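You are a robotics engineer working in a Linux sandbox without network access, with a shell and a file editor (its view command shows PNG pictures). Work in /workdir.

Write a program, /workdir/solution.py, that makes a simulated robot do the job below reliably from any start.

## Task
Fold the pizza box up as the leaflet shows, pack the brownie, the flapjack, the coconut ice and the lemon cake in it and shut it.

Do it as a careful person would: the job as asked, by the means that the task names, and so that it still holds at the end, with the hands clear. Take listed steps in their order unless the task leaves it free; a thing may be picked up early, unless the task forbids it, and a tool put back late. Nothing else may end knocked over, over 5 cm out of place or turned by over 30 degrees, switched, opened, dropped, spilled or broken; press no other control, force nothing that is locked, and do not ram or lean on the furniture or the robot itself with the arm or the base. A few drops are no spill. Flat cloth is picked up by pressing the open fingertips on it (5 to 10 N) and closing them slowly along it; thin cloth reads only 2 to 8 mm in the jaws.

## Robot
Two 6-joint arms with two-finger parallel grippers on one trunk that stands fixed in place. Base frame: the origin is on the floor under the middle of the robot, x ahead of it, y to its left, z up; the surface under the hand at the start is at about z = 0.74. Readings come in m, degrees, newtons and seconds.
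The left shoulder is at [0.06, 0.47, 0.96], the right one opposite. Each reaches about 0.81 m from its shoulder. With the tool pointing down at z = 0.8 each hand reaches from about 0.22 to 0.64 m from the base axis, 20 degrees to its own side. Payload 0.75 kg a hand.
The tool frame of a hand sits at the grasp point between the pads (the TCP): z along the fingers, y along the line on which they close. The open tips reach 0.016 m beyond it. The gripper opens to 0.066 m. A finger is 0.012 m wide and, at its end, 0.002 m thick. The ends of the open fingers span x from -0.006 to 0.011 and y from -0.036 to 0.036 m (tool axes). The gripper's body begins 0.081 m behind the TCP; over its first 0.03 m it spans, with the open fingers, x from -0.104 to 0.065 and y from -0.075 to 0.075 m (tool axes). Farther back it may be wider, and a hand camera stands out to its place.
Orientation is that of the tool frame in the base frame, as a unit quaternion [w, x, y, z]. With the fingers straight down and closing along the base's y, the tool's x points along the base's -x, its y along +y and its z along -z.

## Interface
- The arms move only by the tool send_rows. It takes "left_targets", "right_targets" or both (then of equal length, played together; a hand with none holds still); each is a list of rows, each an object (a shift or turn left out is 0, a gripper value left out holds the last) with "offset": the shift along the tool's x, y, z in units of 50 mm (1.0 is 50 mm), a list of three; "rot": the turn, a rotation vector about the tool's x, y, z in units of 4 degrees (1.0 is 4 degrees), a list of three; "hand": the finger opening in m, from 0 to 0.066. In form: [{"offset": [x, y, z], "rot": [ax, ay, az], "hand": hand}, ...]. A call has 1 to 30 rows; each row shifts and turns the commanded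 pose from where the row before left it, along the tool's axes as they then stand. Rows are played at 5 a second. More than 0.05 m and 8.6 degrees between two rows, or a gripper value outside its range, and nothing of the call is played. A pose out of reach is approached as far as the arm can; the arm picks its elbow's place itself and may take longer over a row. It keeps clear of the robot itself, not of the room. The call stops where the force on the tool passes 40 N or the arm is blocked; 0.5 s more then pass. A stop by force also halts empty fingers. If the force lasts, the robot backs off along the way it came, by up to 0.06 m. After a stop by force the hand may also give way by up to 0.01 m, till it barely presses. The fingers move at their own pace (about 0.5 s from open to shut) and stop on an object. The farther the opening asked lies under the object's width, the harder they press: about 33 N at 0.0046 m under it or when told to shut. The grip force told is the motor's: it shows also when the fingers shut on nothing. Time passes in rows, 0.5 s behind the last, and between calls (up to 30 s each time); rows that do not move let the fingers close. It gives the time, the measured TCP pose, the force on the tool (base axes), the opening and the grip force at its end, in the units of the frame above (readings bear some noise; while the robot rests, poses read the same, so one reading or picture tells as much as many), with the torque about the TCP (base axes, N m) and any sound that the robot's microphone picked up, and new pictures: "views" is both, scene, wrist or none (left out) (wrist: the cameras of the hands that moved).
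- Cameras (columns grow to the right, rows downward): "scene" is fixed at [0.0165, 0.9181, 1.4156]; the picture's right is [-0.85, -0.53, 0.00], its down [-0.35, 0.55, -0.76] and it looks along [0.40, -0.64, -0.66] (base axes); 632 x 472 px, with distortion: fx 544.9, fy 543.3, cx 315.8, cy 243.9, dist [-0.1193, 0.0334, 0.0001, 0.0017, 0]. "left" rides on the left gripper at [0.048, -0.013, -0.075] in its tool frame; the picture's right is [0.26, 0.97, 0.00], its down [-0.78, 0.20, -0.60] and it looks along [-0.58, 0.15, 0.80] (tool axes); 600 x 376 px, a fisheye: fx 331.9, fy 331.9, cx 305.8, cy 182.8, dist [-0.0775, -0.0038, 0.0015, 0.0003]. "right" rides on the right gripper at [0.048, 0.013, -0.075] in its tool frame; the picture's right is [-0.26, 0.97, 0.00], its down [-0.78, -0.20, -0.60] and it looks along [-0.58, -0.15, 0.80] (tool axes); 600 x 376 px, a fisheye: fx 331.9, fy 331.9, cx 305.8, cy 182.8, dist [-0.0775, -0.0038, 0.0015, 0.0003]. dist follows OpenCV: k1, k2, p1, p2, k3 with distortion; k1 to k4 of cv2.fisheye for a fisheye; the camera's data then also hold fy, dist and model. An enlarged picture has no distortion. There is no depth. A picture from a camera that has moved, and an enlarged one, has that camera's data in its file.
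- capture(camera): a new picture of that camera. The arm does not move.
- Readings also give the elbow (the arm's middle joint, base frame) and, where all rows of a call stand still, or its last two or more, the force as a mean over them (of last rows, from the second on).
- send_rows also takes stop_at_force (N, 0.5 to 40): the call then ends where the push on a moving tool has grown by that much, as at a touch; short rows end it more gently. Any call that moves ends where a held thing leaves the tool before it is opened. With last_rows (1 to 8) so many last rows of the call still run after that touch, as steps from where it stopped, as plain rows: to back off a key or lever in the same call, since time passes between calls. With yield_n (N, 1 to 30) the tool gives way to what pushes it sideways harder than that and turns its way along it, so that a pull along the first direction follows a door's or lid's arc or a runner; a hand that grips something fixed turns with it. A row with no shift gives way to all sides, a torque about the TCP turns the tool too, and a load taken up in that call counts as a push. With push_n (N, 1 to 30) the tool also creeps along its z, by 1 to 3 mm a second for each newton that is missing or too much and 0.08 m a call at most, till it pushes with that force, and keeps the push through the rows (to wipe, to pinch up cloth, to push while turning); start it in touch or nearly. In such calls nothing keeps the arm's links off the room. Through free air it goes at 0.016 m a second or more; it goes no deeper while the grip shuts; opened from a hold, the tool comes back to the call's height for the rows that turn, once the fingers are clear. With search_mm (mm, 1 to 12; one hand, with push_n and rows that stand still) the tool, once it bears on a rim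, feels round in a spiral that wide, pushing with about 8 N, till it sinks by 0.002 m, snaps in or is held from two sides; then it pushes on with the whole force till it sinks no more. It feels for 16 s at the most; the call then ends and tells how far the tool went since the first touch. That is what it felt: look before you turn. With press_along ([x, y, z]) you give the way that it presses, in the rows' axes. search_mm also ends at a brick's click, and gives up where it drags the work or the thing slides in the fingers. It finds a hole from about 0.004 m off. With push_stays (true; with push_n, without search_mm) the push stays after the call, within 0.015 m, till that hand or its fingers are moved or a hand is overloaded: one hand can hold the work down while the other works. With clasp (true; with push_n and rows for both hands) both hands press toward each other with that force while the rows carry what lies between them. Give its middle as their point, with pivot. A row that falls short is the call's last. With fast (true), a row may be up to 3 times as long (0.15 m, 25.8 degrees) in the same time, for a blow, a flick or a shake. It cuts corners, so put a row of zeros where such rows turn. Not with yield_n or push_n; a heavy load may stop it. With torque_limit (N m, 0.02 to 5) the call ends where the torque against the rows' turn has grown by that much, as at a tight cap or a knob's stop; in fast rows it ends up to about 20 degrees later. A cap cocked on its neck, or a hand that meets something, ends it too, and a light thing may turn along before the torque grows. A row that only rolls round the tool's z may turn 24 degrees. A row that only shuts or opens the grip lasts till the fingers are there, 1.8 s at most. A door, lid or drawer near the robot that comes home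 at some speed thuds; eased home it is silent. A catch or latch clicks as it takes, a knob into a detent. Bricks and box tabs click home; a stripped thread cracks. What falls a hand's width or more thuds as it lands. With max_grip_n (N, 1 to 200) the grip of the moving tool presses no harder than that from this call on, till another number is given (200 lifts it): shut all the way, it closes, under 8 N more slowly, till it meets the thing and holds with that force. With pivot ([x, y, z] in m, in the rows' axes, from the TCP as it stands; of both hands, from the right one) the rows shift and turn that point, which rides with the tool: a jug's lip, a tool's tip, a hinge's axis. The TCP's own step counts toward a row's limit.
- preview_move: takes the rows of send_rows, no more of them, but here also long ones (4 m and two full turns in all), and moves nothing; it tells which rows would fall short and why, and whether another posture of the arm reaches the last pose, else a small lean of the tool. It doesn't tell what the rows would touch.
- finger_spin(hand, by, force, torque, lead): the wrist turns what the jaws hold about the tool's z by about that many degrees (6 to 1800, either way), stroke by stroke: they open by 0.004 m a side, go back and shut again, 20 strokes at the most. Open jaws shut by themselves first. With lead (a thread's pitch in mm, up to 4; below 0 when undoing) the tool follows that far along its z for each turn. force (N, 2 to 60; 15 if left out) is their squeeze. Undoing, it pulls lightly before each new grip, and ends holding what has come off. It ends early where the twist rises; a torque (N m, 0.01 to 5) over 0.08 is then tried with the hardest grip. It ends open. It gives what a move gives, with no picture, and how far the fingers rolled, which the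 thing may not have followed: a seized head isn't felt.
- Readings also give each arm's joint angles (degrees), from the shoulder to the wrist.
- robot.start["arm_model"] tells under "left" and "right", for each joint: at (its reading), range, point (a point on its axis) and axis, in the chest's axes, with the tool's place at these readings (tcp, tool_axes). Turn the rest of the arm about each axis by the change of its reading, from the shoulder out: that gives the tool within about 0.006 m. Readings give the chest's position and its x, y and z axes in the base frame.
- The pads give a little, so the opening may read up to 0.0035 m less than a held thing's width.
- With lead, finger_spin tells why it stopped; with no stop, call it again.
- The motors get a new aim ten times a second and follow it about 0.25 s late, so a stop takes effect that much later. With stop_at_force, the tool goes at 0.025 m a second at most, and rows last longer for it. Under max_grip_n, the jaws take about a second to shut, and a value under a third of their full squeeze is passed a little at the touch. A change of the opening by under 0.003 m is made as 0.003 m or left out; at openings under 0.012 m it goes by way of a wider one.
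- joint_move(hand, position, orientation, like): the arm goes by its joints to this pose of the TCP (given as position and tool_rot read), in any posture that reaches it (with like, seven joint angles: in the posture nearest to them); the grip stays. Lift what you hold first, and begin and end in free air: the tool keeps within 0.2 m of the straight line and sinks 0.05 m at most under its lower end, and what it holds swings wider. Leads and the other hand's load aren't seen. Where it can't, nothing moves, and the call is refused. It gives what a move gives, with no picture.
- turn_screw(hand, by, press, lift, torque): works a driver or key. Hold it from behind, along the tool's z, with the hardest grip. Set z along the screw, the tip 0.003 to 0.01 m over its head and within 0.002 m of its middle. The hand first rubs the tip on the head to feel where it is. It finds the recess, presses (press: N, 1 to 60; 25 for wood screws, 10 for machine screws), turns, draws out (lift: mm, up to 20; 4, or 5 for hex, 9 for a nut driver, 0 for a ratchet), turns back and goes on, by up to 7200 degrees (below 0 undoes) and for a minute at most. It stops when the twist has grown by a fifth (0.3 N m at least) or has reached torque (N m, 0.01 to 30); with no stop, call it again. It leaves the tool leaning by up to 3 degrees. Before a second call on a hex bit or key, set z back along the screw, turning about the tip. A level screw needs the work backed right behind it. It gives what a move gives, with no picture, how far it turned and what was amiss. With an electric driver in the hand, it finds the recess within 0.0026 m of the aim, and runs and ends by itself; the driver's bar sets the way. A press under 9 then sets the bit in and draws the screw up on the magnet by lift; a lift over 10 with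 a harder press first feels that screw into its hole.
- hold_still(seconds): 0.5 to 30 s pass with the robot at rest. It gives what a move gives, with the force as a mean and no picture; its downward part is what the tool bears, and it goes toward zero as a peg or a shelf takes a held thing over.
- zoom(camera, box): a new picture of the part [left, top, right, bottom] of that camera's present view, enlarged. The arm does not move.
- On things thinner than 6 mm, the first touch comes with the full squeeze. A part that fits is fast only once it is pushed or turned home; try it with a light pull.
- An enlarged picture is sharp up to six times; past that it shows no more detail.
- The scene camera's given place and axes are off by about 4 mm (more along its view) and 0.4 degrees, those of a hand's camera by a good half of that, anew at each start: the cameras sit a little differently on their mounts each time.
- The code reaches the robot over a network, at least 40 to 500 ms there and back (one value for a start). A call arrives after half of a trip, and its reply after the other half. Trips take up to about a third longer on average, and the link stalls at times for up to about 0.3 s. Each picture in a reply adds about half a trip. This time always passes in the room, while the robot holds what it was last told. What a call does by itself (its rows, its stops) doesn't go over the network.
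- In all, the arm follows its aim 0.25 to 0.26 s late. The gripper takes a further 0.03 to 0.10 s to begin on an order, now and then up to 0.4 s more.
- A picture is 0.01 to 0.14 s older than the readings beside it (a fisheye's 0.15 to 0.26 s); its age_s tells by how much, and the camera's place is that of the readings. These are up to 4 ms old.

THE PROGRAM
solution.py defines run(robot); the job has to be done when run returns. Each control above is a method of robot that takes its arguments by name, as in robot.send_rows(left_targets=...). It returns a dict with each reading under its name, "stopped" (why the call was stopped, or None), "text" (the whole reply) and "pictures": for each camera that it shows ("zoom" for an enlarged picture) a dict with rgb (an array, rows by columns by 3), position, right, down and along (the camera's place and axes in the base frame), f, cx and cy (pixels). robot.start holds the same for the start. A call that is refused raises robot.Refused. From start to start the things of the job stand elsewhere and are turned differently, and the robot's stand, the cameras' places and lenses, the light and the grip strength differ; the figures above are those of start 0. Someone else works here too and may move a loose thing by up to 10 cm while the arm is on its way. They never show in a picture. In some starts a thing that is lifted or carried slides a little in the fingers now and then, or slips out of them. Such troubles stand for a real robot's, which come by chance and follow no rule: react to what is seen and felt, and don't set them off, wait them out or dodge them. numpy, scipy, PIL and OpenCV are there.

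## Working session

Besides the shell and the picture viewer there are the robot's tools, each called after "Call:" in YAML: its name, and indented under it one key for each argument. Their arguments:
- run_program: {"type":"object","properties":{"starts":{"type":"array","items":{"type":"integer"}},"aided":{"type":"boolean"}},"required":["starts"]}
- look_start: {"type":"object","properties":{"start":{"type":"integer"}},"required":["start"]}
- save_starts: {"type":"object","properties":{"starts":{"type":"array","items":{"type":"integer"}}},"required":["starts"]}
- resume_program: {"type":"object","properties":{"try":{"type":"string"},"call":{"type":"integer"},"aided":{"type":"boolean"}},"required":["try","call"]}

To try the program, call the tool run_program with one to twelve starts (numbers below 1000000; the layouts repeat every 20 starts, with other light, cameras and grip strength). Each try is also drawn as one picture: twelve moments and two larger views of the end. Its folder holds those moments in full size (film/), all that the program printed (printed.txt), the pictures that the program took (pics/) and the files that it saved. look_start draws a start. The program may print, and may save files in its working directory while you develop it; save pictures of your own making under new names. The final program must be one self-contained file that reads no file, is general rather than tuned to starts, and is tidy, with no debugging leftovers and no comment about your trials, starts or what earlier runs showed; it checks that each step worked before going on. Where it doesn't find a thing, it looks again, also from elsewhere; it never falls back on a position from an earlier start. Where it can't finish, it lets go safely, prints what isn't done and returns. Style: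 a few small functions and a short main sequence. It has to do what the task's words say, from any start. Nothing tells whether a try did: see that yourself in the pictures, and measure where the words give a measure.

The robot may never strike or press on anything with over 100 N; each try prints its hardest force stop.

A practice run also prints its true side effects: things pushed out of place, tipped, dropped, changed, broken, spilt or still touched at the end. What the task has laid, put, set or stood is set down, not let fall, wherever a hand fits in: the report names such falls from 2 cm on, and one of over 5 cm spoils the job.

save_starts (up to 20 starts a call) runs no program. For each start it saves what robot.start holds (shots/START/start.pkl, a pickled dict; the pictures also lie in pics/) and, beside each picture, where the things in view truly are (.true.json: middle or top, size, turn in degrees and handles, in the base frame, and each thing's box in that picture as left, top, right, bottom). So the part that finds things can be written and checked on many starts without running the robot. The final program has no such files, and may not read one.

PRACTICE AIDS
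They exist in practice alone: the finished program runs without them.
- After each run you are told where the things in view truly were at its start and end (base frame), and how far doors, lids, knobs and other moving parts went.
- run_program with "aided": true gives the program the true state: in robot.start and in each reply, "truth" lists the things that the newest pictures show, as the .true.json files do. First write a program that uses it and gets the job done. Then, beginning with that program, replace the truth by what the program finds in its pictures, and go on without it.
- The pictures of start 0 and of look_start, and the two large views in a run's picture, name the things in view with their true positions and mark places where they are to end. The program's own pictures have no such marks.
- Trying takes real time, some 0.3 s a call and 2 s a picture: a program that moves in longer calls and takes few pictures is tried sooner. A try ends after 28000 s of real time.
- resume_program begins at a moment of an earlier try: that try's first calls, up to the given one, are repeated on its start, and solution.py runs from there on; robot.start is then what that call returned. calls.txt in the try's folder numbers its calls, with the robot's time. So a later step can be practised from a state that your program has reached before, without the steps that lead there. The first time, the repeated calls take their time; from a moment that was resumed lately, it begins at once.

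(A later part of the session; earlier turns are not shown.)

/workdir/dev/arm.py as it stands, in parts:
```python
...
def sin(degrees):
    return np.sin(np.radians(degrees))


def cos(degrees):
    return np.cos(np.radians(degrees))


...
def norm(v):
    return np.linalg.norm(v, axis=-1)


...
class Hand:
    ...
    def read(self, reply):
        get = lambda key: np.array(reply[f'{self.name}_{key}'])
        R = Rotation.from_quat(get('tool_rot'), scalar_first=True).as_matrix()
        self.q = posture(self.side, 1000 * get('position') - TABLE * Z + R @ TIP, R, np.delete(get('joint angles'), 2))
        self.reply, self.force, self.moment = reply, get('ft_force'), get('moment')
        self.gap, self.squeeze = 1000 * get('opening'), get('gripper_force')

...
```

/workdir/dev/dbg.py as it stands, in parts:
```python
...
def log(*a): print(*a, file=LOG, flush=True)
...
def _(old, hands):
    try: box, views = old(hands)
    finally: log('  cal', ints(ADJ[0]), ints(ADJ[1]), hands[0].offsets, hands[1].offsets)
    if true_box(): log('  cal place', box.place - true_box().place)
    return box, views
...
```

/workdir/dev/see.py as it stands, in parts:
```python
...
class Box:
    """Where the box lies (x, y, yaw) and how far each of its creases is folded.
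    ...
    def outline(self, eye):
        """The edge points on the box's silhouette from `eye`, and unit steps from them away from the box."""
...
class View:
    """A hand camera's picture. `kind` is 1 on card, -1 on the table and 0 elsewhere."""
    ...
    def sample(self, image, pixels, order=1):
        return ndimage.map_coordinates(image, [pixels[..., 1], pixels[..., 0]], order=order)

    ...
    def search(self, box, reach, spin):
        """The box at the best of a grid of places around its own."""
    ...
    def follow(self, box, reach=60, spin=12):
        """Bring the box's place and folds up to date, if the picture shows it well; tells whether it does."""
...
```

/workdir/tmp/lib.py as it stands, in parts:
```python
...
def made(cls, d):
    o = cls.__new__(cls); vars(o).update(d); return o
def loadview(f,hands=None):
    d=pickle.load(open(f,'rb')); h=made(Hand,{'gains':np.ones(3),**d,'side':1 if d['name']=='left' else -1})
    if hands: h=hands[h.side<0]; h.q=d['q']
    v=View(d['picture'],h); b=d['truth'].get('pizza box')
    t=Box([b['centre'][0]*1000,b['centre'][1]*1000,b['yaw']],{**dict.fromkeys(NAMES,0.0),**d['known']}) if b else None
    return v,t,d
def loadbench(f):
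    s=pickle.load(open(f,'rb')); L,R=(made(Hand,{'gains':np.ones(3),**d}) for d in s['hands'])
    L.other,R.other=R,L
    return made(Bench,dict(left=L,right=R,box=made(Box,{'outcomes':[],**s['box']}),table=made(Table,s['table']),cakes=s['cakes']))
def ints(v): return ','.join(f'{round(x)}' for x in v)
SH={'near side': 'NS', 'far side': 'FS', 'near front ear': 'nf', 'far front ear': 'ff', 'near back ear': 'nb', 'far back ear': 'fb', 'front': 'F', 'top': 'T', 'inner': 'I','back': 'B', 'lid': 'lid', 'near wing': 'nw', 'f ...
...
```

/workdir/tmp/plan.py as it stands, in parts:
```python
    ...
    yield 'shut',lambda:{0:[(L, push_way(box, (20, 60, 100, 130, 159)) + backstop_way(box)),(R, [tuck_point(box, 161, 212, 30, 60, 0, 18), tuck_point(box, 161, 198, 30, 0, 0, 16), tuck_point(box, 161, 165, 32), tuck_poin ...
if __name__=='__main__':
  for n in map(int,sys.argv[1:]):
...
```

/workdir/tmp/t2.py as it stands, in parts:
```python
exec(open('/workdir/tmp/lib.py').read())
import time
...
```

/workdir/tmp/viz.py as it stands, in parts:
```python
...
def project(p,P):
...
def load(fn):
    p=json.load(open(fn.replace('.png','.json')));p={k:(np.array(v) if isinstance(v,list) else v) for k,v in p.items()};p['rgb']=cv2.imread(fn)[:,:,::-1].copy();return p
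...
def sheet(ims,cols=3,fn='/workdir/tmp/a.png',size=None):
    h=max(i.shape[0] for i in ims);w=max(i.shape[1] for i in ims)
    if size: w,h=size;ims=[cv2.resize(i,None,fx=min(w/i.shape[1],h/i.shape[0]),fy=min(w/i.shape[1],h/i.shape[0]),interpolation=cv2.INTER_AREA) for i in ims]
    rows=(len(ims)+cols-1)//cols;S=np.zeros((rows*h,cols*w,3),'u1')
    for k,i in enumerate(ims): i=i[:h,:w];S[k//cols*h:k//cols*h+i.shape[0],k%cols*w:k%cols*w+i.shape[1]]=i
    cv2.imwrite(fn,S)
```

View /workdir/tmp/a.png

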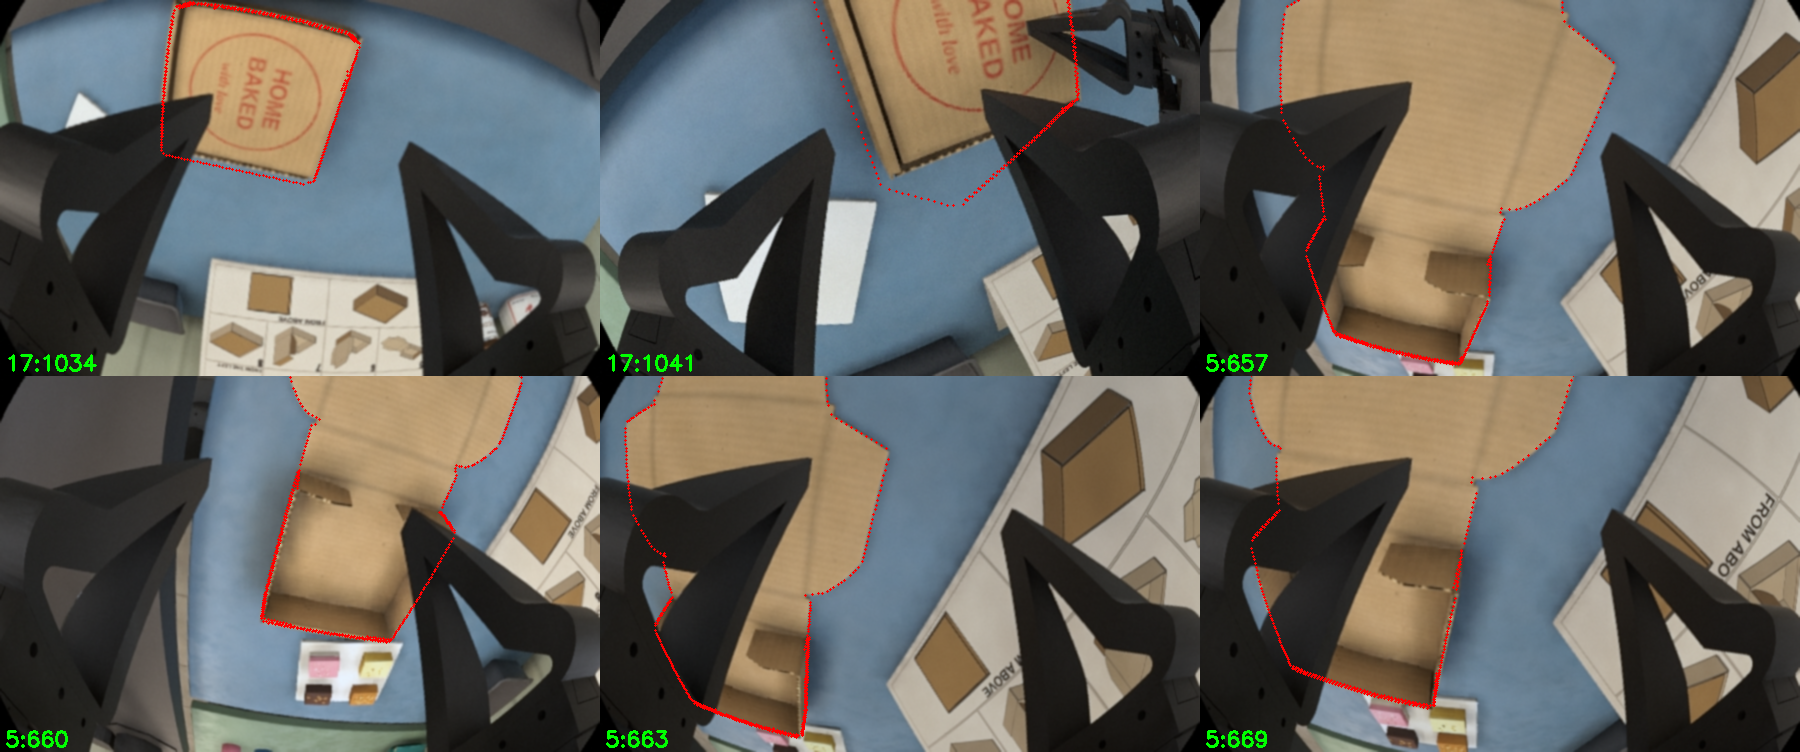

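```bash
cd /workdir; for n in 0; do echo "#$n"; awk '/--- lock_front/{f=1} /--- fold_lid/{f=0} f' runs/068_start$n/log.txt | cut -c1-150 | head -60; done
```

```text
#0
--- lock_front
l#537 @275,186,125 e-1,0,1 F1,-3,0 M0,-3 a1,-1 g66.0/0
l#538 @275,186,125 e-3,2,0 F2,-2,0 M2,-2 a1,0 g66.0/0
  seen 539 [362,225,-1] e-1,2,0 n251,1 F=47 T=2 I=76 NS=76 nf=81 nb=94 FS=78 ff=80 fb=97(-5)
  carry 330,174,32
l#540 @268,229,121 e0,0,-1 F2,-2,-1 M3,0 a1,-2 g34.0/0
l#541 @268,229,79 e-1,2,0 F0,0,1 M1,5 a1,0 g34.0/0
l#542 @268,229,29 e-1,3,1 F0,1,0 M0,-1 a0,1 g34.0/0
l#543 @268,229,29 e0,4,0 F1,1,4 M8,-8 a2,1 g2.0/33 nf=86 NS=89 [354,224,-2]
l#544 @252,125,29 e1,0,-1 F-1,2,1 M-7,-7 a0,0 g1.7/33 [328,165,32]
l#545 @252,125,29 e1,0,0 F-2,2,2 M-4,-1 a1,-2 g21.8/0 nf=81 NS=80
l#546 @252,125,79 e0,0,-2 F0,0,-2 M2,-5 a0,0 g21.8/0
l#547 @275,92,125 e0,0,0 F-1,2,0 M-1,-2 a2,1 g66.0/0
l#548 @275,92,125 e0,0,0 F-1,3,0 M1,-3 a2,2 g66.0/0
  seen 549 [328,165,32] e1,1,0 n238,2 F=46 T=2 I=76 NS=80 nf=81 nb=94 FS=78 ff=80 fb=97(-5)
  room 14 23 
l#550 @446,76,120 e2,4,0 F-3,3,-1 M0,1 a2,1 g53.7/0
l#551 @446,76,106 e2,3,0 F0,0,1 M4,1 a1,1 g53.7/0
r#552 @385,-57,118 e-2,-3,3 F-2,-2,0 M0,3 a1,-3 g0.0/26
r#553 @247,124,36 e1,-4,1 F-1,-4,1 M-9,-3 a-3,-1 g33.7/0
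r#554 @247,124,36 e1,-2,1 F-2,-4,0 M11,-3 a0,-1 g2.0/14 [327,164,31]
l#555 @427,108,57 e0,-1,2 F3,-5,0 M-2,-4 a2,-1 g53.7/0 I=102 F=59 nf=83 ff=83
l#556 @418,122,56 e0,0,-1 F4,-4,-2 M-1,0 a0,-2 g45.6/1 F=71 nf=86 ff=97 [324,166,32]
l#557 @412,132,57 e0,0,0 F5,-5,-1 M-1,1 a2,0 g42.8/0 I=96 F=77 ff=86 [320,169,33]
l#558 @415,127,34 e-1,2,19 F-5,5,22 M48,52 a2,0 g38.8/14 I=106 nf=87 NS=82 FS=82 [321,168,33]
l#559 @412,132,57 e1,3,-2 F0,0,-1 M0,3 a5,3 g42.5/1 [322,170,34 tilt2]
l#560 @415,127,34 e0,4,15 F-4,3,19 M49,38 a6,3 g38.1/12 I=110 F=80 NS=84 ff=88 FS=84 [323,167,33]
l#561 @412,132,57 e1,5,-3 F-2,2,0 M-7,-2 a6,5 g42.2/0 I=107 [322,170,34 tilt3]
l#562 @415,127,34 e0,4,11 F-3,4,15 M31,26 a4,5 g37.4/12 I=114 F=82 nf=89 [323,166,32]
r#563 @247,124,36 e0,1,1 F0,-1,1 M1,-4 a3,0 g34.3/0 I=119 F=84 NS=86 FS=86 [325,165,32]
r#564 @313,58,148 e3,-2,1 F-1,-4,0 M4,3 a-3,-1 g0.0/26 I=125 F=86 T=3 [324,167,32]
r#565 @385,-57,118 e3,-6,2 F2,3,-1 M-1,1 a0,-3 g0.0/26
l#566 @415,127,34 e1,3,3 F-1,1,1 M3,-4 a-4,0 g61.9/0 I=94 F=55 T=1 nf=81 NS=80 ff=82 FS=83 [318,174,33]
l#567 @415,127,129 e3,1,-1 F0,0,-1 M-3,-3 a-1,1 g61.5/0 F=48 ff=80 [316,180,33]
r#568 @280,-410,210 e-2,-1,4 F2,0,1 M-3,-2 a0,-1 g66.0/0
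l#569 @274,84,125 e-1,0,1 F2,-2,0 M0,1 a1,1 g65.6/0
l#570 @274,84,125 e-1,1,1 F2,-2,0 M7,-2 a-2,1 g65.6/0
  seen 571 [316,180,33] e1,0,1 n191,3 F=48 T=1 I=93 NS=80 nf=81 nb=94 FS=82 ff=80 fb=97(-5)
  room 15 10 
l#572 @433,101,116 e1,3,-1 F-3,3,0 M-4,3 a1,1 g53.7/0
l#573 @433,101,106 e2,3,-2 F0,1,0 M-1,-1 a1,0 g53.7/0
r#574 @381,-41,118 e-2,-4,3 F-2,-3,0 M-3,5 a1,-2 g0.0/25
r#575 @236,136,36 e2,-5,-1 F-2,-4,1 M-4,1 a-4,-3 g34.3/0
r#576 @236,136,36 e2,-2,0 F-1,-3,2 M-1,4 a0,-5 g2.0/14 [315,180,33]
l#577 @416,126,57 e0,-1,0 F-2,2,1 M-5,-1 a-2,-4 g53.7/0 I=104 F=58 ff=82 FS=81
l#578 @407,140,56 e-1,-1,-1 F4,-4,-1 M-6,0 a1,-2 g45.9/1 F=68 nf=86 ff=87 [312,182,34]
l#579 @401,149,57 e-1,0,-1 F4,-4,-2 M2,2 a0,-2 g43.2/1 I=98 F=76 [308,186,35]
l#580 @404,144,34 e-1,2,19 F-5,6,22 M47,49 a0,0 g38.8/13 I=106 NS=83 FS=83 [310,184,35]
l#581 @401,149,57 e0,3,-2 F-2,3,0 M-11,-3 a7,4 g42.2/0 I=105 F=77 nf=87 [309,185,36 tilt2]
l#582 @404,144,34 e0,2,15 F-4,5,18 M37,42 a1,5 g39.1/11 I=110 F=80 nf=90 NS=84 [311,181,34]
l#583 @401,149,57 e1,4,-2 F-3,2,0 M-8,-2 a8,5 g42.5/1 I=107 nf=88 [309,185,36 tilt3]
l#584 @404,144,34 e-1,4,13 F-4,5,17 M40,37 a5,6 g37.7/12 I=112 FS=85 [309,182,34]
r#585 @236,136,36 e0,-1,0 F0,-1,1 M-1,-3 a-1,-3 g34.3/0 I=118 F=82 NS=87 FS=87 [311,180,34]
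r#586 @305,72,148 e3,-3,2 F-1,-5,0 M2,2 a1,2 g0.0/26 ff=89 [312,180,34]
r#587 @381,-41,118 e0,-4,3 F2,3,-2 M2,-3 a3,-4 g0.0/26 I=120 T=3
l#588 @404,144,34 e2,1,8 F1,-2,-1 M-5,0 a-5,-2 g61.5/0 I=94 F=54 T=1 nf=81 NS=80 ff=82 FS=82 [306,188,35]
l#589 @404,144,129 e2,0,-3 F1,0,-1 M-3,1 a0,1 g61.5/0 F=48 ff=80 [309,192,36]
r#590 @280,-410,210 e-2,-1,3 F2,0,0 M-1,-5 a1,-6 g66.0/0
l#591 @265,97,125 e-1,1,1 F2,-2,0 M3,0 a0,-1 g65.6/0
l#592 @265,97,125 e-2,1,0 F2,-2,0 M4,3 a0,-1 g65.6/0
```

```bash
cd /workdir; for n in 17; do echo "#$n"; awk '/--- lock_front/{f=1} /--- fold_lid/{f=0} f' runs/068_start$n/log.txt | cut -c1-150 | grep -E "^l|seen" | sed -n 9,60p; done
```

```text
#17
l#537 @253,126,30 e0,0,-1 F0,1,-1 M-3,1 a4,-1 g21.8/0 NS=84 nf=82
l#538 @253,126,80 e0,-1,-2 F0,0,-1 M-3,0 a4,-3 g21.8/0
l#539 @275,92,125 e-2,-2,-2 F-2,2,-1 M-4,-2 a0,-4 g65.5/0
l#540 @275,92,125 e-1,-2,-1 F-2,2,1 M-2,0 a-1,-4 g65.5/0
  seen 541 [324,173,31] e3,-3,1 n250,2 F=49(+7) I=83(-5) NS=84 nf=82 nb=97(-11) FS=78 ff=81 fb=97(-6)
l#542 @439,87,122 e-1,-1,-1 F-4,4,0 M0,3 a3,-4 g53.5/0
l#543 @439,87,106 e0,-2,0 F0,-1,0 M-1,6 a0,-6 g53.5/0
l#547 @424,111,57 e0,-2,0 F-4,3,2 M-1,7 a0,-6 g53.5/0 F=61 nf=84 I=103 ff=89 [321,173,31]
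l#548 @415,126,56 e-1,-2,-1 F4,-5,0 M1,9 a1,-4 g45.1/0 F=69 nf=86 ff=100 [320,173,32]
l#549 @409,135,57 e0,-2,-1 F4,-5,-2 M5,0 a3,-2 g42.5/1 F=73 I=101 ff=97 [315,178,33]
l#550 @412,131,34 e-1,1,18 F-5,4,22 M66,61 a2,-3 g38.9/13 F=76 NS=84 nf=89 I=110 FS=86 ff=100 [317,176,33]
l#551 @409,135,57 e0,2,-3 F-3,2,0 M-3,-6 a6,-1 g42.2/1 nf=87 I=105 FS=83 ff=87 [317,179,33 tilt1]
l#552 @412,131,34 e0,2,18 F-5,5,22 M51,50 a1,-3 g40.8/11 I=109 [320,176,32]
l#553 @409,135,57 e0,3,-4 F-1,0,0 M0,4 a5,0 g42.5/1 F=77 NS=83 I=105 [317,178,33 tilt1]
l#554 @412,131,34 e0,3,16 F-5,5,21 M41,38 a3,-3 g38.4/13 F=79 I=111 FS=84 [320,175,32]
l#558 @412,131,34 e2,0,4 F1,1,1 M1,4 a-5,-5 g62.4/0 F=56 NS=84 nf=83 T=1 I=94 FS=81 ff=82 [318,178,32]
l#559 @412,131,129 e1,0,-2 F0,-1,-1 M-1,-2 a-2,-1 g62.4/0 F=50 nf=82 [314,184,33]
l#561 @271,89,125 e-2,-4,-2 F2,-2,0 M1,-1 a0,-4 g66.0/0
l#562 @271,89,125 e-3,-3,-2 F2,-3,-1 M2,0 a0,-4 g66.0/0
  seen 563 [314,184,33] e3,-1,0 n233,0 F=50 T=1 I=93 NS=83 nf=82 nb=97(-11) FS=81 ff=81 fb=97(-5)
l#564 @430,104,116 e1,0,-2 F-3,3,-1 M-2,-1 a2,-4 g54.0/0
l#565 @430,104,106 e1,0,-1 F0,0,1 M2,0 a-2,-5 g54.0/0
l#569 @415,127,57 e1,-1,-1 F-3,3,0 M-3,-1 a2,-3 g50.9/0 F=61 nf=83 I=105 ff=85 [312,185,33]
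l#570 @406,141,56 e-1,-2,-1 F5,-5,0 M1,3 a0,-3 g45.8/0 F=69 nf=85 ff=96 [311,185,33]
l#571 @400,150,57 e0,-1,-2 F4,-4,-1 M3,1 a2,-3 g43.2/0 F=74 I=102 ff=86 [305,191,35]
l#572 @403,145,34 e-1,1,19 F-5,6,23 M53,54 a3,-5 g38.6/12 F=76 NS=84 nf=87 I=109 FS=84 [308,189,35]
l#573 @400,150,57 e1,2,-3 F0,0,0 M-3,4 a3,-2 g42.0/1 F=78 I=104 FS=82 [308,190,35 tilt1]
l#574 @403,145,34 e0,2,15 F-5,4,21 M42,44 a4,-2 g39.6/12 F=79 I=112 FS=85 ff=88 [311,187,34]
l#575 @400,150,57 e0,3,-4 F-3,2,0 M-5,-4 a6,3 g42.2/1 I=107 [308,190,35 tilt2]
l#576 @403,145,34 e0,2,11 F-4,2,14 M30,31 a0,-3 g37.7/15 F=81 NS=86 I=117 FS=86 [311,186,34]
l#580 @403,145,34 e-1,3,1 F-1,2,0 M-3,-3 a2,1 g61.4/0 F=56 NS=84 nf=84 T=1 I=94 FS=81 ff=82 [306,193,34]
l#581 @403,145,129 e1,0,0 F-1,0,-1 M-2,-5 a-1,-1 g61.4/0 F=50 nf=82 [304,197,34]
l#583 @263,100,125 e-2,-2,-1 F2,-3,0 M0,-4 a-1,-3 g66.0/0
l#584 @263,100,125 e-3,-2,-1 F2,-3,-1 M3,-2 a-4,-1 g66.0/0
  seen 585 [304,197,34] e4,-2,1 n229,0 F=50 T=1 I=93 NS=83 nf=82 nb=97(-11) FS=81 ff=81 fb=97(-5)
l#586 @422,120,116 e1,0,-2 F-4,3,0 M1,-1 a0,-4 g54.0/0
l#587 @422,120,106 e1,-1,-2 F0,0,2 M1,-1 a-1,-4 g54.0/0
l#591 @408,141,57 e1,-1,-1 F-3,3,2 M-1,-2 a0,-2 g50.9/0 F=62 nf=84 I=105 ff=88
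l#592 @398,156,56 e0,-1,-1 F2,-2,-1 M-3,-1 a0,-3 g45.1/1 F=72 nf=86 I=103
l#593 @392,164,57 e1,-2,-1 F4,-5,-1 M-1,-3 a-1,-5 g42.5/1 F=84 nf=88 I=94 [302,196,35]
l#594 @395,160,34 e-2,1,0 F1,-1,7 M16,15 a7,4 g31.9/3 F=90 NS=84 T=9 I=123 FS=84 ff=90 [301,196,35]
l#597 @400,152,20 e2,-3,10 F0,2,8 M12,8 a-5,-8 g22.6/12 NS=86 T=25 I=126 FS=86 [309,187,34]
l#598 @400,152,20 e3,-4,10 F0,0,10 M3,4 a-10,-9 g19.2/16 T=31
l#599 @400,152,19 e4,-5,9 F-5,3,19 M10,9 a-10,-9 g15.6/14 T=40
l#600 @400,152,19 e5,-6,4 F0,-2,8 M3,6 a-11,-9 g13.2/6 T=49 I=122
  seen 602 [309,187,34] e5,-1,0 n140,4 F=90 T=50(+7) I=122 NS=87 nf=90 nb=97(-11) FS=87 ff=90 fb=97(-5)
l#616 @400,152,19 e5,-6,0 F1,0,0 M-2,6 a-8,-10 g37.0/0 T=78 [307,189,35]
l#617 @400,152,114 e0,-3,-1 F0,0,-1 M-2,-1 a-2,0 g37.0/0
l#619 @261,103,125 e-2,-1,-1 F2,-3,0 M0,0 a0,0 g66.0/0
l#620 @261,103,125 e-2,-1,-1 F1,-3,-1 M0,3 a0,-1 g66.0/0
  seen 621 [307,189,35] e5,-4,0 n262,1 F=90(+4) T=78 I=101 NS=89 nf=90 nb=97(-11) FS=89 ff=90 fb=97(-5)
```

```bash
cd /workdir; cat > tmp/r1.py <<'E'
import sys,re,glob,numpy as np
run=sys.argv[1]
for d in sorted(glob.glob(f'/workdir/runs/{run}_start*'),key=lambda d:int(d.split('start')[1])):
    st={}; on=False; box=None; out=[]
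    for l in open(d+'/log.txt'):
        if l.startswith('--- '): on='lock_front' in l
        for k,v in re.findall(r' (F|T|I|NS|FS|nf|ff)=(-?\d+)',l): st[k]=int(v)
        m=re.search(r' \[(\d+),(\d+),(-?\d+)',l)
        if m: box=np.array([float(x) for x in m.groups()])
        m=re.match(r'([lr])#(\d+) @(\S+) e(\S+) F(\S+) .* g(\S+)/(\d+)',l)
        if not(on and m): continue
        g,e,F=(np.array([float(x) for x in m[i].split(',')]) for i in (3,4,5)); a=np.radians(box[2]); A=np.array([[np.cos(a),np.sin(a)],[-np.sin(a),np.cos(a)]])
        p=A@((g+e)[:2]-box[:2]); f=A@F[:2]
        if m[1]=='l' and g[2] in (56,57,58) and 41<float(m[6])<44.5: s=f'{m[2]} v{p[1]:.0f} f{-f[1]:.0f} F{st["F"]} I{st["I"]} S{st["NS"]},{st["FS"]} e{st["nf"]},{st["ff"]}'
        if m[1]=='l' and 32<g[2]<37 and float(m[6])<45 and s: out.append(s+f' -> {"OK" if e[2]<6 else "jam"}{e[2]:.0f} F{st["F"]}'); s=''
    print('#'+d.split('start')[1],' | '.join(out[:int(sys.argv[2])]))
E
python3 tmp/r1.py 068 4
```

```text
#0 557 v-81 f7 F77 I96 S80,78 e86,86 -> jam19 F77 | 559 v-80 f-0 F77 I106 S82,82 e87,86 -> jam15 F80 | 561 v-78 f-3 F80 I107 S84,84 e87,88 -> jam11 F82 | 579 v-83 f6 F76 I98 S80,81 e86,87 -> jam19 F76
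#1 628 v-91 f6 F78 I96 S81,79 e87,88 -> jam21 F80 | 630 v-87 f-4 F80 I102 S81,82 e87,88 -> jam16 F82 | 632 v-88 f-4 F82 I101 S84,82 e89,88 -> jam17 F82 | 650 v-91 f7 F78 I96 S80,80 e87,87 -> jam21 F78
#2 531 v-89 f8 F82 I90 S80,78 e88,88 -> jam21 F82 | 533 v-88 f-3 F84 I100 S83,81 e88,88 -> jam10 F86 | 535 v-87 f-3 F83 I103 S83,84 e88,88 -> jam6 F87 | 556 v-84 f7 F88 I86 S80,80 e89,89 -> jam10 F88
#5 567 v-92 f6 F76 I101 S81,80 e86,106 -> jam19 F79 | 569 v-89 f2 F79 I101 S81,81 e89,87 -> jam16 F81 | 571 v-87 f-5 F81 I103 S83,82 e89,87 -> jam14 F81 | 589 v-89 f5 F78 I99 S79,80 e86,87 -> jam18 F80
#7 545 v-86 f6 F80 I95 S81,85 e87,87 -> jam15 F82 | 547 v-84 f-3 F82 I102 S83,85 e87,87 -> jam12 F82 | 549 v-83 f-3 F82 I103 S83,85 e87,89 -> jam10 F84 | 567 v-85 f7 F81 I93 S82,85 e88,88 -> jam10 F84
#8 504 v-81 f6 F83 I87 S82,80 e88,88 -> jam16 F83 | 506 v-80 f-2 F83 I107 S86,82 e88,88 -> jam6 F87 | 543 v-82 f8 F83 I90 S82,80 e88,88 -> jam15 F84 | 545 v-79 f-5 F84 I104 S84,82 e88,88 -> jam9 F86
#10 563 v-83 f6 F79 I93 S82,86 e87,88 -> jam15 F80 | 565 v-82 f-4 F80 I97 S82,86 e87,88 -> jam13 F80 | 567 v-80 f-3 F80 I100 S84,86 e87,88 -> jam11 F83 | 585 v-79 f7 F84 I86 S82,86 e88,89 -> OK2 F90
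#13 560 v-75 f6 F81 I94 S82,80 e88,88 -> jam17 F83 | 562 v-71 f-1 F83 I103 S84,82 e88,88 -> jam10 F86 | 564 v-70 f-3 F84 I105 S84,84 e88,88 -> jam6 F87 | 585 v-77 f6 F80 I96 S82,81 e86,87 -> jam17 F81
#15 616 v-89 f7 F76 I97 S81,80 e85,85 -> jam20 F78 | 618 v-87 f-3 F78 I104 S83,82 e87,87 -> jam16 F78 | 620 v-84 f-4 F81 I106 S83,84 e87,87 -> jam11 F83 | 638 v-87 f6 F78 I95 S80,80 e87,87 -> jam20 F78
#16 616 v-82 f6 F79 I97 S81,82 e86,87 -> jam16 F82 | 618 v-79 f-1 F82 I106 S83,84 e88,87 -> jam11 F82 | 620 v-78 f-5 F82 I108 S85,84 e88,87 -> OK2 F87
#17 549 v-89 f6 F73 I101 S82,78 e86,97 -> jam18 F76 | 551 v-85 f-3 F76 I105 S84,83 e87,87 -> jam18 F76 | 553 v-84 f-1 F77 I105 S83,83 e87,87 -> jam16 F79 | 571 v-89 f6 F74 I102 S82,81 e85,86 -> jam19 F76
#19 564 v-90 f6 F79 I94 S82,79 e86,87 -> jam19 F81 | 566 v-86 f-5 F81 I101 S84,81 e88,87 -> jam12 F83 | 568 v-85 f-5 F83 I105 S84,84 e88,88 -> jam8 F83 | 586 v-91 f5 F77 I96 S82,81 e87,87 -> jam17 F79
```

```bash
cd /workdir; awk '/--- lock_front/{f=1} /--- fold_lid/{f=0} f' runs/068_start8/log.txt | cut -c1-200 | sed -n 10,30p; E=fold_front ./sum.sh | cut -c1-330
```

```text
l#491 @451,187,30 e-3,2,-1 F-3,2,0 M-1,5 a2,1 g1.9/30 [357,179,7]
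l#492 @451,187,30 e-2,1,0 F-3,2,0 M4,0 a4,3 g21.8/0 FS=82 ff=81
l#493 @451,187,80 e-2,1,0 F0,0,-2 M-2,2 a3,2 g21.8/0
l#494 @276,122,125 e-1,0,2 F2,-3,-1 M-1,2 a-2,0 g65.9/0
l#495 @276,122,125 e-1,1,1 F2,-3,-1 M0,0 a-2,0 g65.9/0
  seen 496 [357,179,7] e5,-4,1 n192,2 F=50(+4) I=83 NS=79 nf=81 nb=97(-11) FS=82 ff=81 fb=97(-6)
  room 6 29 
l#497 @431,53,119 e-2,3,-1 F-2,3,-1 M-3,-2 a3,2 g54.1/0
l#498 @431,53,106 e0,3,-1 F0,-2,1 M1,4 a1,-1 g54.1/0
r#499 @321,-52,118 e0,-1,0 F-1,-3,0 M-7,-1 a-1,0 g0.0/25
r#500 @269,170,36 e3,-2,-2 F-1,-6,1 M1,1 a-3,-1 g33.9/0
r#501 @269,170,36 e3,0,-2 F-2,-4,1 M11,-9 a-2,-2 g2.2/14 NS=82 [358,178,7]
l#502 @427,82,57 e-2,2,-1 F-4,4,1 M-3,-3 a2,3 g50.9/0 I=102 nf=84 F=64 ff=84 [357,178,7]
l#503 @424,99,56 e-2,1,1 F4,-5,0 M0,-1 a1,0 g45.4/1 I=97 nf=86 F=72 FS=80 ff=85 [355,180,8]
l#504 @423,109,57 e-2,1,2 F4,-6,0 M-3,6 a-1,-1 g42.6/0 I=87 nf=88 F=83 ff=88 [354,182,8]
l#505 @424,104,34 e-2,3,16 F-4,2,16 M24,25 a0,2 g35.2/12 I=107 FS=82 [355,181,8]
l#506 @423,109,57 e-1,5,-2 F-4,1,1 M-3,5 a5,8 g42.6/1 NS=86 T=3 [355,184,9 tilt4]
l#507 @424,104,34 e1,7,6 F0,0,8 M6,7 a2,2 g33.9/8 I=119 F=87 FS=85 [355,182,8]
l#508 @423,109,57 e0,8,-3 F-4,3,0 M-7,4 a6,6 g41.0/1 I=110 F=85 [354,186,10 tilt5]
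l#509 @424,104,34 e1,8,4 F0,-1,8 M7,8 a5,3 g33.9/7 I=121 F=87 [355,182,8]
  STOP 510 stopped in row 1 (left hand): the held thing left the tool; the commanded pose is now the 

#0
 survey: [0.8 1.6 0.5] cakes 0.66 4,2 3,2 4,2 3,2 @64
 sides: | [404,283,-12] r25 FS=9 r64 FS=30 r145 FS=82 | r39 NS=17 r80 NS=37 r143 NS=80 @223
 ears: | nb=95 | fb=98(-6) | nf=81 | ff=80 @312 TROUBLE Trouble('the inner wall is not locked')
#1
 survey: [ 6.8 -5.6 -1.1] cakes 0.54 2,-10 0,-7 1,-6 5,-9 @64
 sides: | [352,281,-17] r39 FS=16 STOPslip STOPslip r69 FS=34 r137 FS=81 | > [396,250,1] r39 STOP40 NS=16 r78 NS=38 r141 NS=80 @234
 ears: | nb=98(-12) | fb=98(-6) | > [361,281,-14] nf=81 | > [358,235,9] ff=80 @347 TROUBLE Trouble('the inner wall is not locked')
#2
 survey: [ 8.9 -6.1 -0.1] cakes 0.72 5,-6 4,-5 4,-6 3,-6 @64
 sides: | [401,159,-8] r39 FS=15 r85 FS=32 r142 STOPslip FS=81 | r39 NS=17 r86 NS=35 r138 NS=80 @219
 ears: | nb=98(-5) | fb=98(-6) | nf=81 | ff=81 @311 TROUBLE Trouble('the box is not to be seen clearly')
#5
 survey: [ 8.3 -4.5 -0.2] cakes 0.63 2,-6 2,-4 4,-4 5,-5 @64
 sides: | [361,290,-7] r39 FS=14 r69 FS=36 r136 FS=80 | > [398,208,0] r39 NS=16 r77 NS=26 r92 NS=37 r143 STOPslip NS=79 @246
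 ears: | nb=98(-12) | fb=98(-6) | nf=80 | ff=81 @341 TROUBLE Trouble('the box is not to be seen clearly')
#7
 survey: [ 7.  -2.1  0.1] cakes 0.61 8,-4 7,-4 8,-2 9,-4 @64
 sides: | [322,216,16] r39 FS=16 r80 FS=27 STOPslip r139 FS=86 ff=-8 fb=-8(+8) | > [381,203,8] r39 NS=17 r81 NS=36 r136 NS=81 @235
 ears: | nb=98(-12) | fb=98 | nf=80 | > [352,168,2] ff=80 @335 TROUBLE Trouble('the box is not to be seen clearly')
#8
 survey: [ 5.4 -1.5  0.7] cakes 0.59 6,0 7,1 6,2 8,1 @64
 sides: | [421,142,13] r39 FS=16 r81 STOPslip FS=34 r139 FS=82 | r39 NS=16 r82 NS=34 r139 NS=82 @224
 ears: | nb=98(-12) | fb=98(-7) | > [350,163,0] nf=81 | ff=81 @320 TROUBLE Trouble('the inner wall is not locked')
#10
 survey: [ 2.4 -0.4  0.6] cakes 0.66 4,1 2,0 3,1 3,1 @64
 sides: | [377,117,21] r39 FS=16 r83 STOP40 FS=31 r137 STOPslip FS=87 ff=-13 fb=-13(+13) | r39 NS=15 r81 NS=36 r149 NS=71 r139 NS=82 @243
 ears: | nb=98(-13) | fb=98(-6) | > [333,230,-1] nf=81 | ff=80 @342 TROUBLE Trouble('the lid is not shut')
#13
 survey: [-4.1  2.5  0.9] cakes 0.59 1,6 0,5 3,5 2,1 @64
 sides: | [369,204,-5] r39 FS=16 r84 FS=37 r138 FS=81 | > [410,158,-1] r39 NS=18 r85 STOP40 NS=36 r141 NS=82 @234
 ears: | nb=98(-13) | fb=98(-5) | nf=82 | > [370,201,-1] ff=81 @328 TROUBLE Trouble('the box is not to be seen clearly')
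#15
 survey: [ 8.6 -0.4  0.4] cakes 0.63 11,2 11,3 10,1 11,2 @64
 sides: | [295,323,-2] r39 FS=16 r86 FS=34 r134 FS=82 | > [387,259,-1] STOP43 r0 STOP40 r0 STOP42 r0 r39 NS=16 r86 UNSEEN275(51,62) NS=33(+9) FS=81(-9) r138 NS=80 @302
 ears: | nb=98(-5) | fb=98 | > [356,274,-8] nf=80 | ff=80 @402 TROUBLE Trouble('the inner wall is not locked')
#16
 survey: [-3.7 -1.5 -0.1] cakes 0.47 -3,1 -1,0 -1,0 -4,-2 @64
 sides: | [255,65,-6] r39 FS=17 GUARD120 r86 FS=36 room0,-2 >pull [295,71,-16] STOPslip r118 FS=73 r141 FS=83 | > [390,135,15] r39 NS=16 r79 UNSEEN242(54,32) NS=31(+8) STOPslip r131 NS=79 @270
 ears: | nb=98(-12) | fb=98 | nf=80 | UNSEEN341(77,16) > [338,175,7] ff=81 @374 TROUBLE Trouble('the box is not to be seen clearly')
#17
 survey: [ 2.8 -2.  -0.1] cakes 0.67 2,-3 3,-3 3,-2 4,0 @64
 sides: | [356,141,31] r39 FS=17 r37 r152 FS=81 | r39 NS=17 r87 NS=35 STOPslip r118 NS=69 r139 NS=83 @242
 ears: | > [343,175,0] nb=98(-12) | fb=98(-6) | nf=81 | ff=81 @342 TROUBLE Trouble('the lid is not shut')
#19
 survey: [ 9.9 -3.5 -0.2] cakes 0.66 7,-6 7,-5 8,-5 8,-4 @64
 sides: | [308,185,0] r19 FS=6 r60 FS=31 r138 FS=82 | > [393,179,1] STOP40 r19 NS=6 r60 STOPslip NS=33 r140 NS=82 @233
 ears: | nb=98(-12) | fb=98(-5) | nf=81 | ff=81 @326 TROUBLE Trouble('the lid is not shut')
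```

```bash
cd /workdir; awk '/--- lock_front/{f=1} /--- fold_lid/{f=0} f' runs/068_start8/log.txt | cut -c1-330 | sed -n 31,45p; grep -A14 "^l#556" runs/068_start2/log.txt | cut -c1-150; grep -h "held thing left" runs/068_start8/calls.txt | head -2 | cut -c1-400
```

```text
r#513 @269,170,36 e1,0,-1 F2,6,0 M-6,0 a-1,0 g33.6/0 I=124 T=5 [354,182,8]
r#513 @269,170,36 e1,0,-1 F2,6,0 M-6,0 a-1,0 g33.6/0
  REACH 514 ['ow 5 (row 5: the arm would meet the other arm; short by 0.01 m and 4.0 degrees)']
  REFUSED joint_move it found no way there; nothing moved
  STOPPED the right arm was held up
r#515 @280,116,122 e0,0,0 F-1,-4,0 M2,-1 a0,0 g17.6/0
l#516 @425,111,37 e0,0,0 F0,0,0 M6,0 a0,0 g30.4/2
l#517 @425,111,37 e1,0,0 F1,0,1 M1,0 a-1,-1 g58.2/0 I=115 F=84
l#518 @425,108,130 e0,0,2 F0,1,-2 M-2,-4 a0,1 g58.2/0 NS=82 I=84 nf=81 T=1 F=51 FS=82 ff=81 [354,192,9]
  REACH 519 ['ow 3 (row 3: the arm would meet the other arm; short by 0.007 m and 1.0 degrees)']
  REFUSED joint_move it found no way there; nothing moved
  STOPPED the right arm was held up
r#520 @321,66,160 e0,0,0 F2,4,-1 M3,-3 a0,0 g65.9/0
l#521 @280,410,270 e1,1,1 F1,0,0 M4,1 a0,-5 g65.9/0
r#522 @280,-410,210 e-4,-1,3 F1,1,0 M-5,-3 a4,0 g65.9/0
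l#556 @398,151,57 e0,1,0 F5,-5,-1 M2,0 a1,-3 g43.2/1 I=86 nf=89 F=88 ff=89 [302,188,34]
l#557 @401,146,34 e-2,3,10 F-4,2,15 M14,21 a3,4 g34.3/13 I=106 T=7 [302,187,34]
l#558 @398,151,57 e-1,2,-2 F-2,3,-1 M-3,-6 a4,2 g41.3/2 I=103 T=3 NS=85 F=90 [302,188,35 tilt4]
l#559 @401,146,34 e-1,4,6 F0,0,10 M14,12 a5,5 g32.3/7 I=113 T=8 NS=82 FS=82 [302,188,35]
r#560 @234,137,36 e0,2,-1 F-1,-3,1 M1,-5 a-1,-1 g34.3/0 [302,187,35]
r#561 @303,73,148 e0,-2,-2 F-2,-5,-1 M1,1 a-2,1 g0.0/23 I=116
l#562 @407,139,20 e4,0,18 F-3,4,17 M34,16 a-5,-9 g27.1/13 T=18 NS=84 FS=84 [310,177,35]
l#563 @407,139,20 e5,-1,18 F-2,0,15 M19,14 a-9,-8 g24.1/18 I=119 T=21
l#564 @407,138,19 e5,-2,16 F-6,5,21 M16,19 a-10,-6 g21.5/17 T=27
l#565 @407,138,19 e6,-3,8 F0,0,12 M7,5 a-8,-8 g20.8/6 I=122 T=35 NS=86 FS=86
r#566 @379,-39,118 e2,-1,2 F3,4,-1 M-4,0 a3,-2 g0.0/23 I=124
l#567 @407,138,19 e3,0,-1 F1,0,1 M-4,1 a-1,1 g45.5/7 I=105 T=15 F=82 [312,173,34]
l#568 @407,138,114 e0,0,-4 F-1,-1,-5 M-45,-72 a-1,0 g44.2/31 I=114 T=4 [322,179,34 tilt16]
r#569 @280,-410,210 e0,0,4 F2,2,2 M0,-4 a2,-1 g66.0/0 B=-11
l#570 @262,98,125 e-1,-2,0 F3,-3,-1 M6,5 a-1,-1 g66.0/0 I=86 nf=81 T=12 NS=80 F=54 ff=81 B=-0 FS=82 [313,186,31]
```

```bash
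cd /workdir; cat > tmp/v1.py <<'E'
"""v1.py RUNS [filter]: offline follow over all saved views that were followed"""
exec(open('/workdir/tmp/lib.py').read())
from multiprocessing import Pool
def jobs(runs):
    for run in runs:
        for d in sorted(glob.glob(f'/workdir/runs/{run}_start*')):
            stage=''; gauge=np.zeros(3)
            for l in open(d+'/log.txt'):
                if l.startswith('--- '): stage=l[4:].strip()
                if 'cal place' in l: gauge=np.array(l.split('[')[1].strip(']\n').split(),float)
                m=re.match(r'\s+(seen|UNSEEN) (\d+)',l)
                if m: yield d,int(m[2]),stage,m[1]=='seen',gauge
def one(job):
    d,c,stage,was,gauge=job
    v,t,s=loadview(f'{d}/view{c:04d}.pkl'); b=made(Box,{'outcomes':[],**s['box']}); b0=Box(b.place,b.folds)
    fits=[]; old=View.agreement
    def ag(self,box): r=old(self,box); fits.append((box,r)); return r
    v.agreement=lambda box: ag(v,box)
    ok=v.follow(b,*((0,0) if s['name']=='right' else ()))
    seen,n=fits[-1]
    e=seen.place-t.place-gauge
    fe={SH[k]:round(seen.folds[k]-t.folds[k]) for k in s['box']['doubts'] if abs(seen.folds[k]-t.folds[k])>8}
    return dict(tag=d.split('/')[-1].replace('_start',':')+f':{c}',stage=stage,was=was,ok=ok,n=n,e=e,fe=fe,hand=s['name'],prior=b0.place-t.place-gauge)
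if __name__=='__main__':
    J=list(jobs(sys.argv[1].split(',')))
    if sys.argv[2:]: J=[j for j in J if eval(sys.argv[2],dict(stage=j[2],was=j[3],i=j[1]))]
    with Pool(2) as p: R=p.map(one,J,8)
    pickle.dump(R,open('/workdir/tmp/v1.pkl','wb'))
    for r in R: r['good']=norm(r['e'][:2])<7 and abs(r['e'][2])<2.5
    for st in dict.fromkeys(r['stage'] for r in R):
        S=[r for r in R if r['stage']==st]
        print(st,len(S),'ok',sum(r['ok'] for r in S),'rejected good',sum(not r['ok'] and r['good'] for r in S),'accepted bad',sum(r['ok'] and not r['good'] for r in S),'rms',np.sqrt(np.mean([r['e']**2 for r in S if r['ok']],0)))
E
export OMP_NUM_THREADS=1 OPENBLAS_NUM_THREADS=1; time python3 tmp/v1.py 068
```

```text
fold_sides 142 ok 140 rejected good 2 accepted bad 0 rms [0.8 1.5 0.4]
fold_ears 107 ok 106 rejected good 1 accepted bad 0 rms [1.1 1.4 0.5]
fold_front 189 ok 179 rejected good 8 accepted bad 1 rms [1.5 1.3 0.5]
lock_front 86 ok 82 rejected good 3 accepted bad 0 rms [1.6 1.7 0.4]
fold_lid 226 ok 183 rejected good 43 accepted bad 0 rms [1.3 1.4 0.4]
raise_lid 22 ok 14 rejected good 8 accepted bad 0 rms [1.  2.3 0.6]
pack 39 ok 23 rejected good 16 accepted bad 0 rms [1.3 1.  0.4]
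shut_lid 26 ok 18 rejected good 8 accepted bad 0 rms [2.2 1.4 0.3]
real	3m59.473s
user	7m48.613s
sys	0m0.855s
```

```bash
cd /workdir; cat > tmp/v2.py <<'E'
exec(open('/workdir/tmp/lib.py').read())
def show(tag):
    run,n,c=tag.split(':'); v,t,s=loadview(f'/workdir/runs/{run}_start{n}/view{int(c):04d}.pkl'); b=made(Box,{'outcomes':[],**s['box']})
    fits=[]; old=View.agreement
    def ag(box): r=old(v,box); fits.append((box,r)); return r
    v.agreement=ag; ok=v.follow(b,*((0,0) if s['name']=='right' else ())); seen,n=fits[-1]
    im=np.clip(v.rgb,0,255)[...,::-1].astype('u1').copy()
    _,p,away=seen.outline(v.eye); i,o=(v.sample(v.kind,v.project(p+k*away),0) for k in (-3,3))
    for (x,y),a,b_ in zip(v.project(p),i,o):
        col=(0,255,0) if a>0 and b_<0 else (0,0,255) if a<0 else (255,0,255) if b_>0 else (255,255,255)
        cv2.circle(im,(int(round(x)),int(round(y))),1 if col[1] else 2,col,-1)
    cv2.putText(im,f'{tag} {ok} {ints(n)}',(5,370),0,.6,(0,255,255),2); return im
tags=sys.argv[1:]
if not tags or tags[0].isdigit():
    R=[r for r in pickle.load(open('/workdir/tmp/v1.pkl','rb')) if not r['ok']]
    tags=[r['tag'] for r in R[int(tags[0])::max(1,len(R)//12)]][:12]
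sheet([show(t) for t in tags],4,size=(450,282))
E
python3 tmp/v2.py 1
```

```text
(no output)
```

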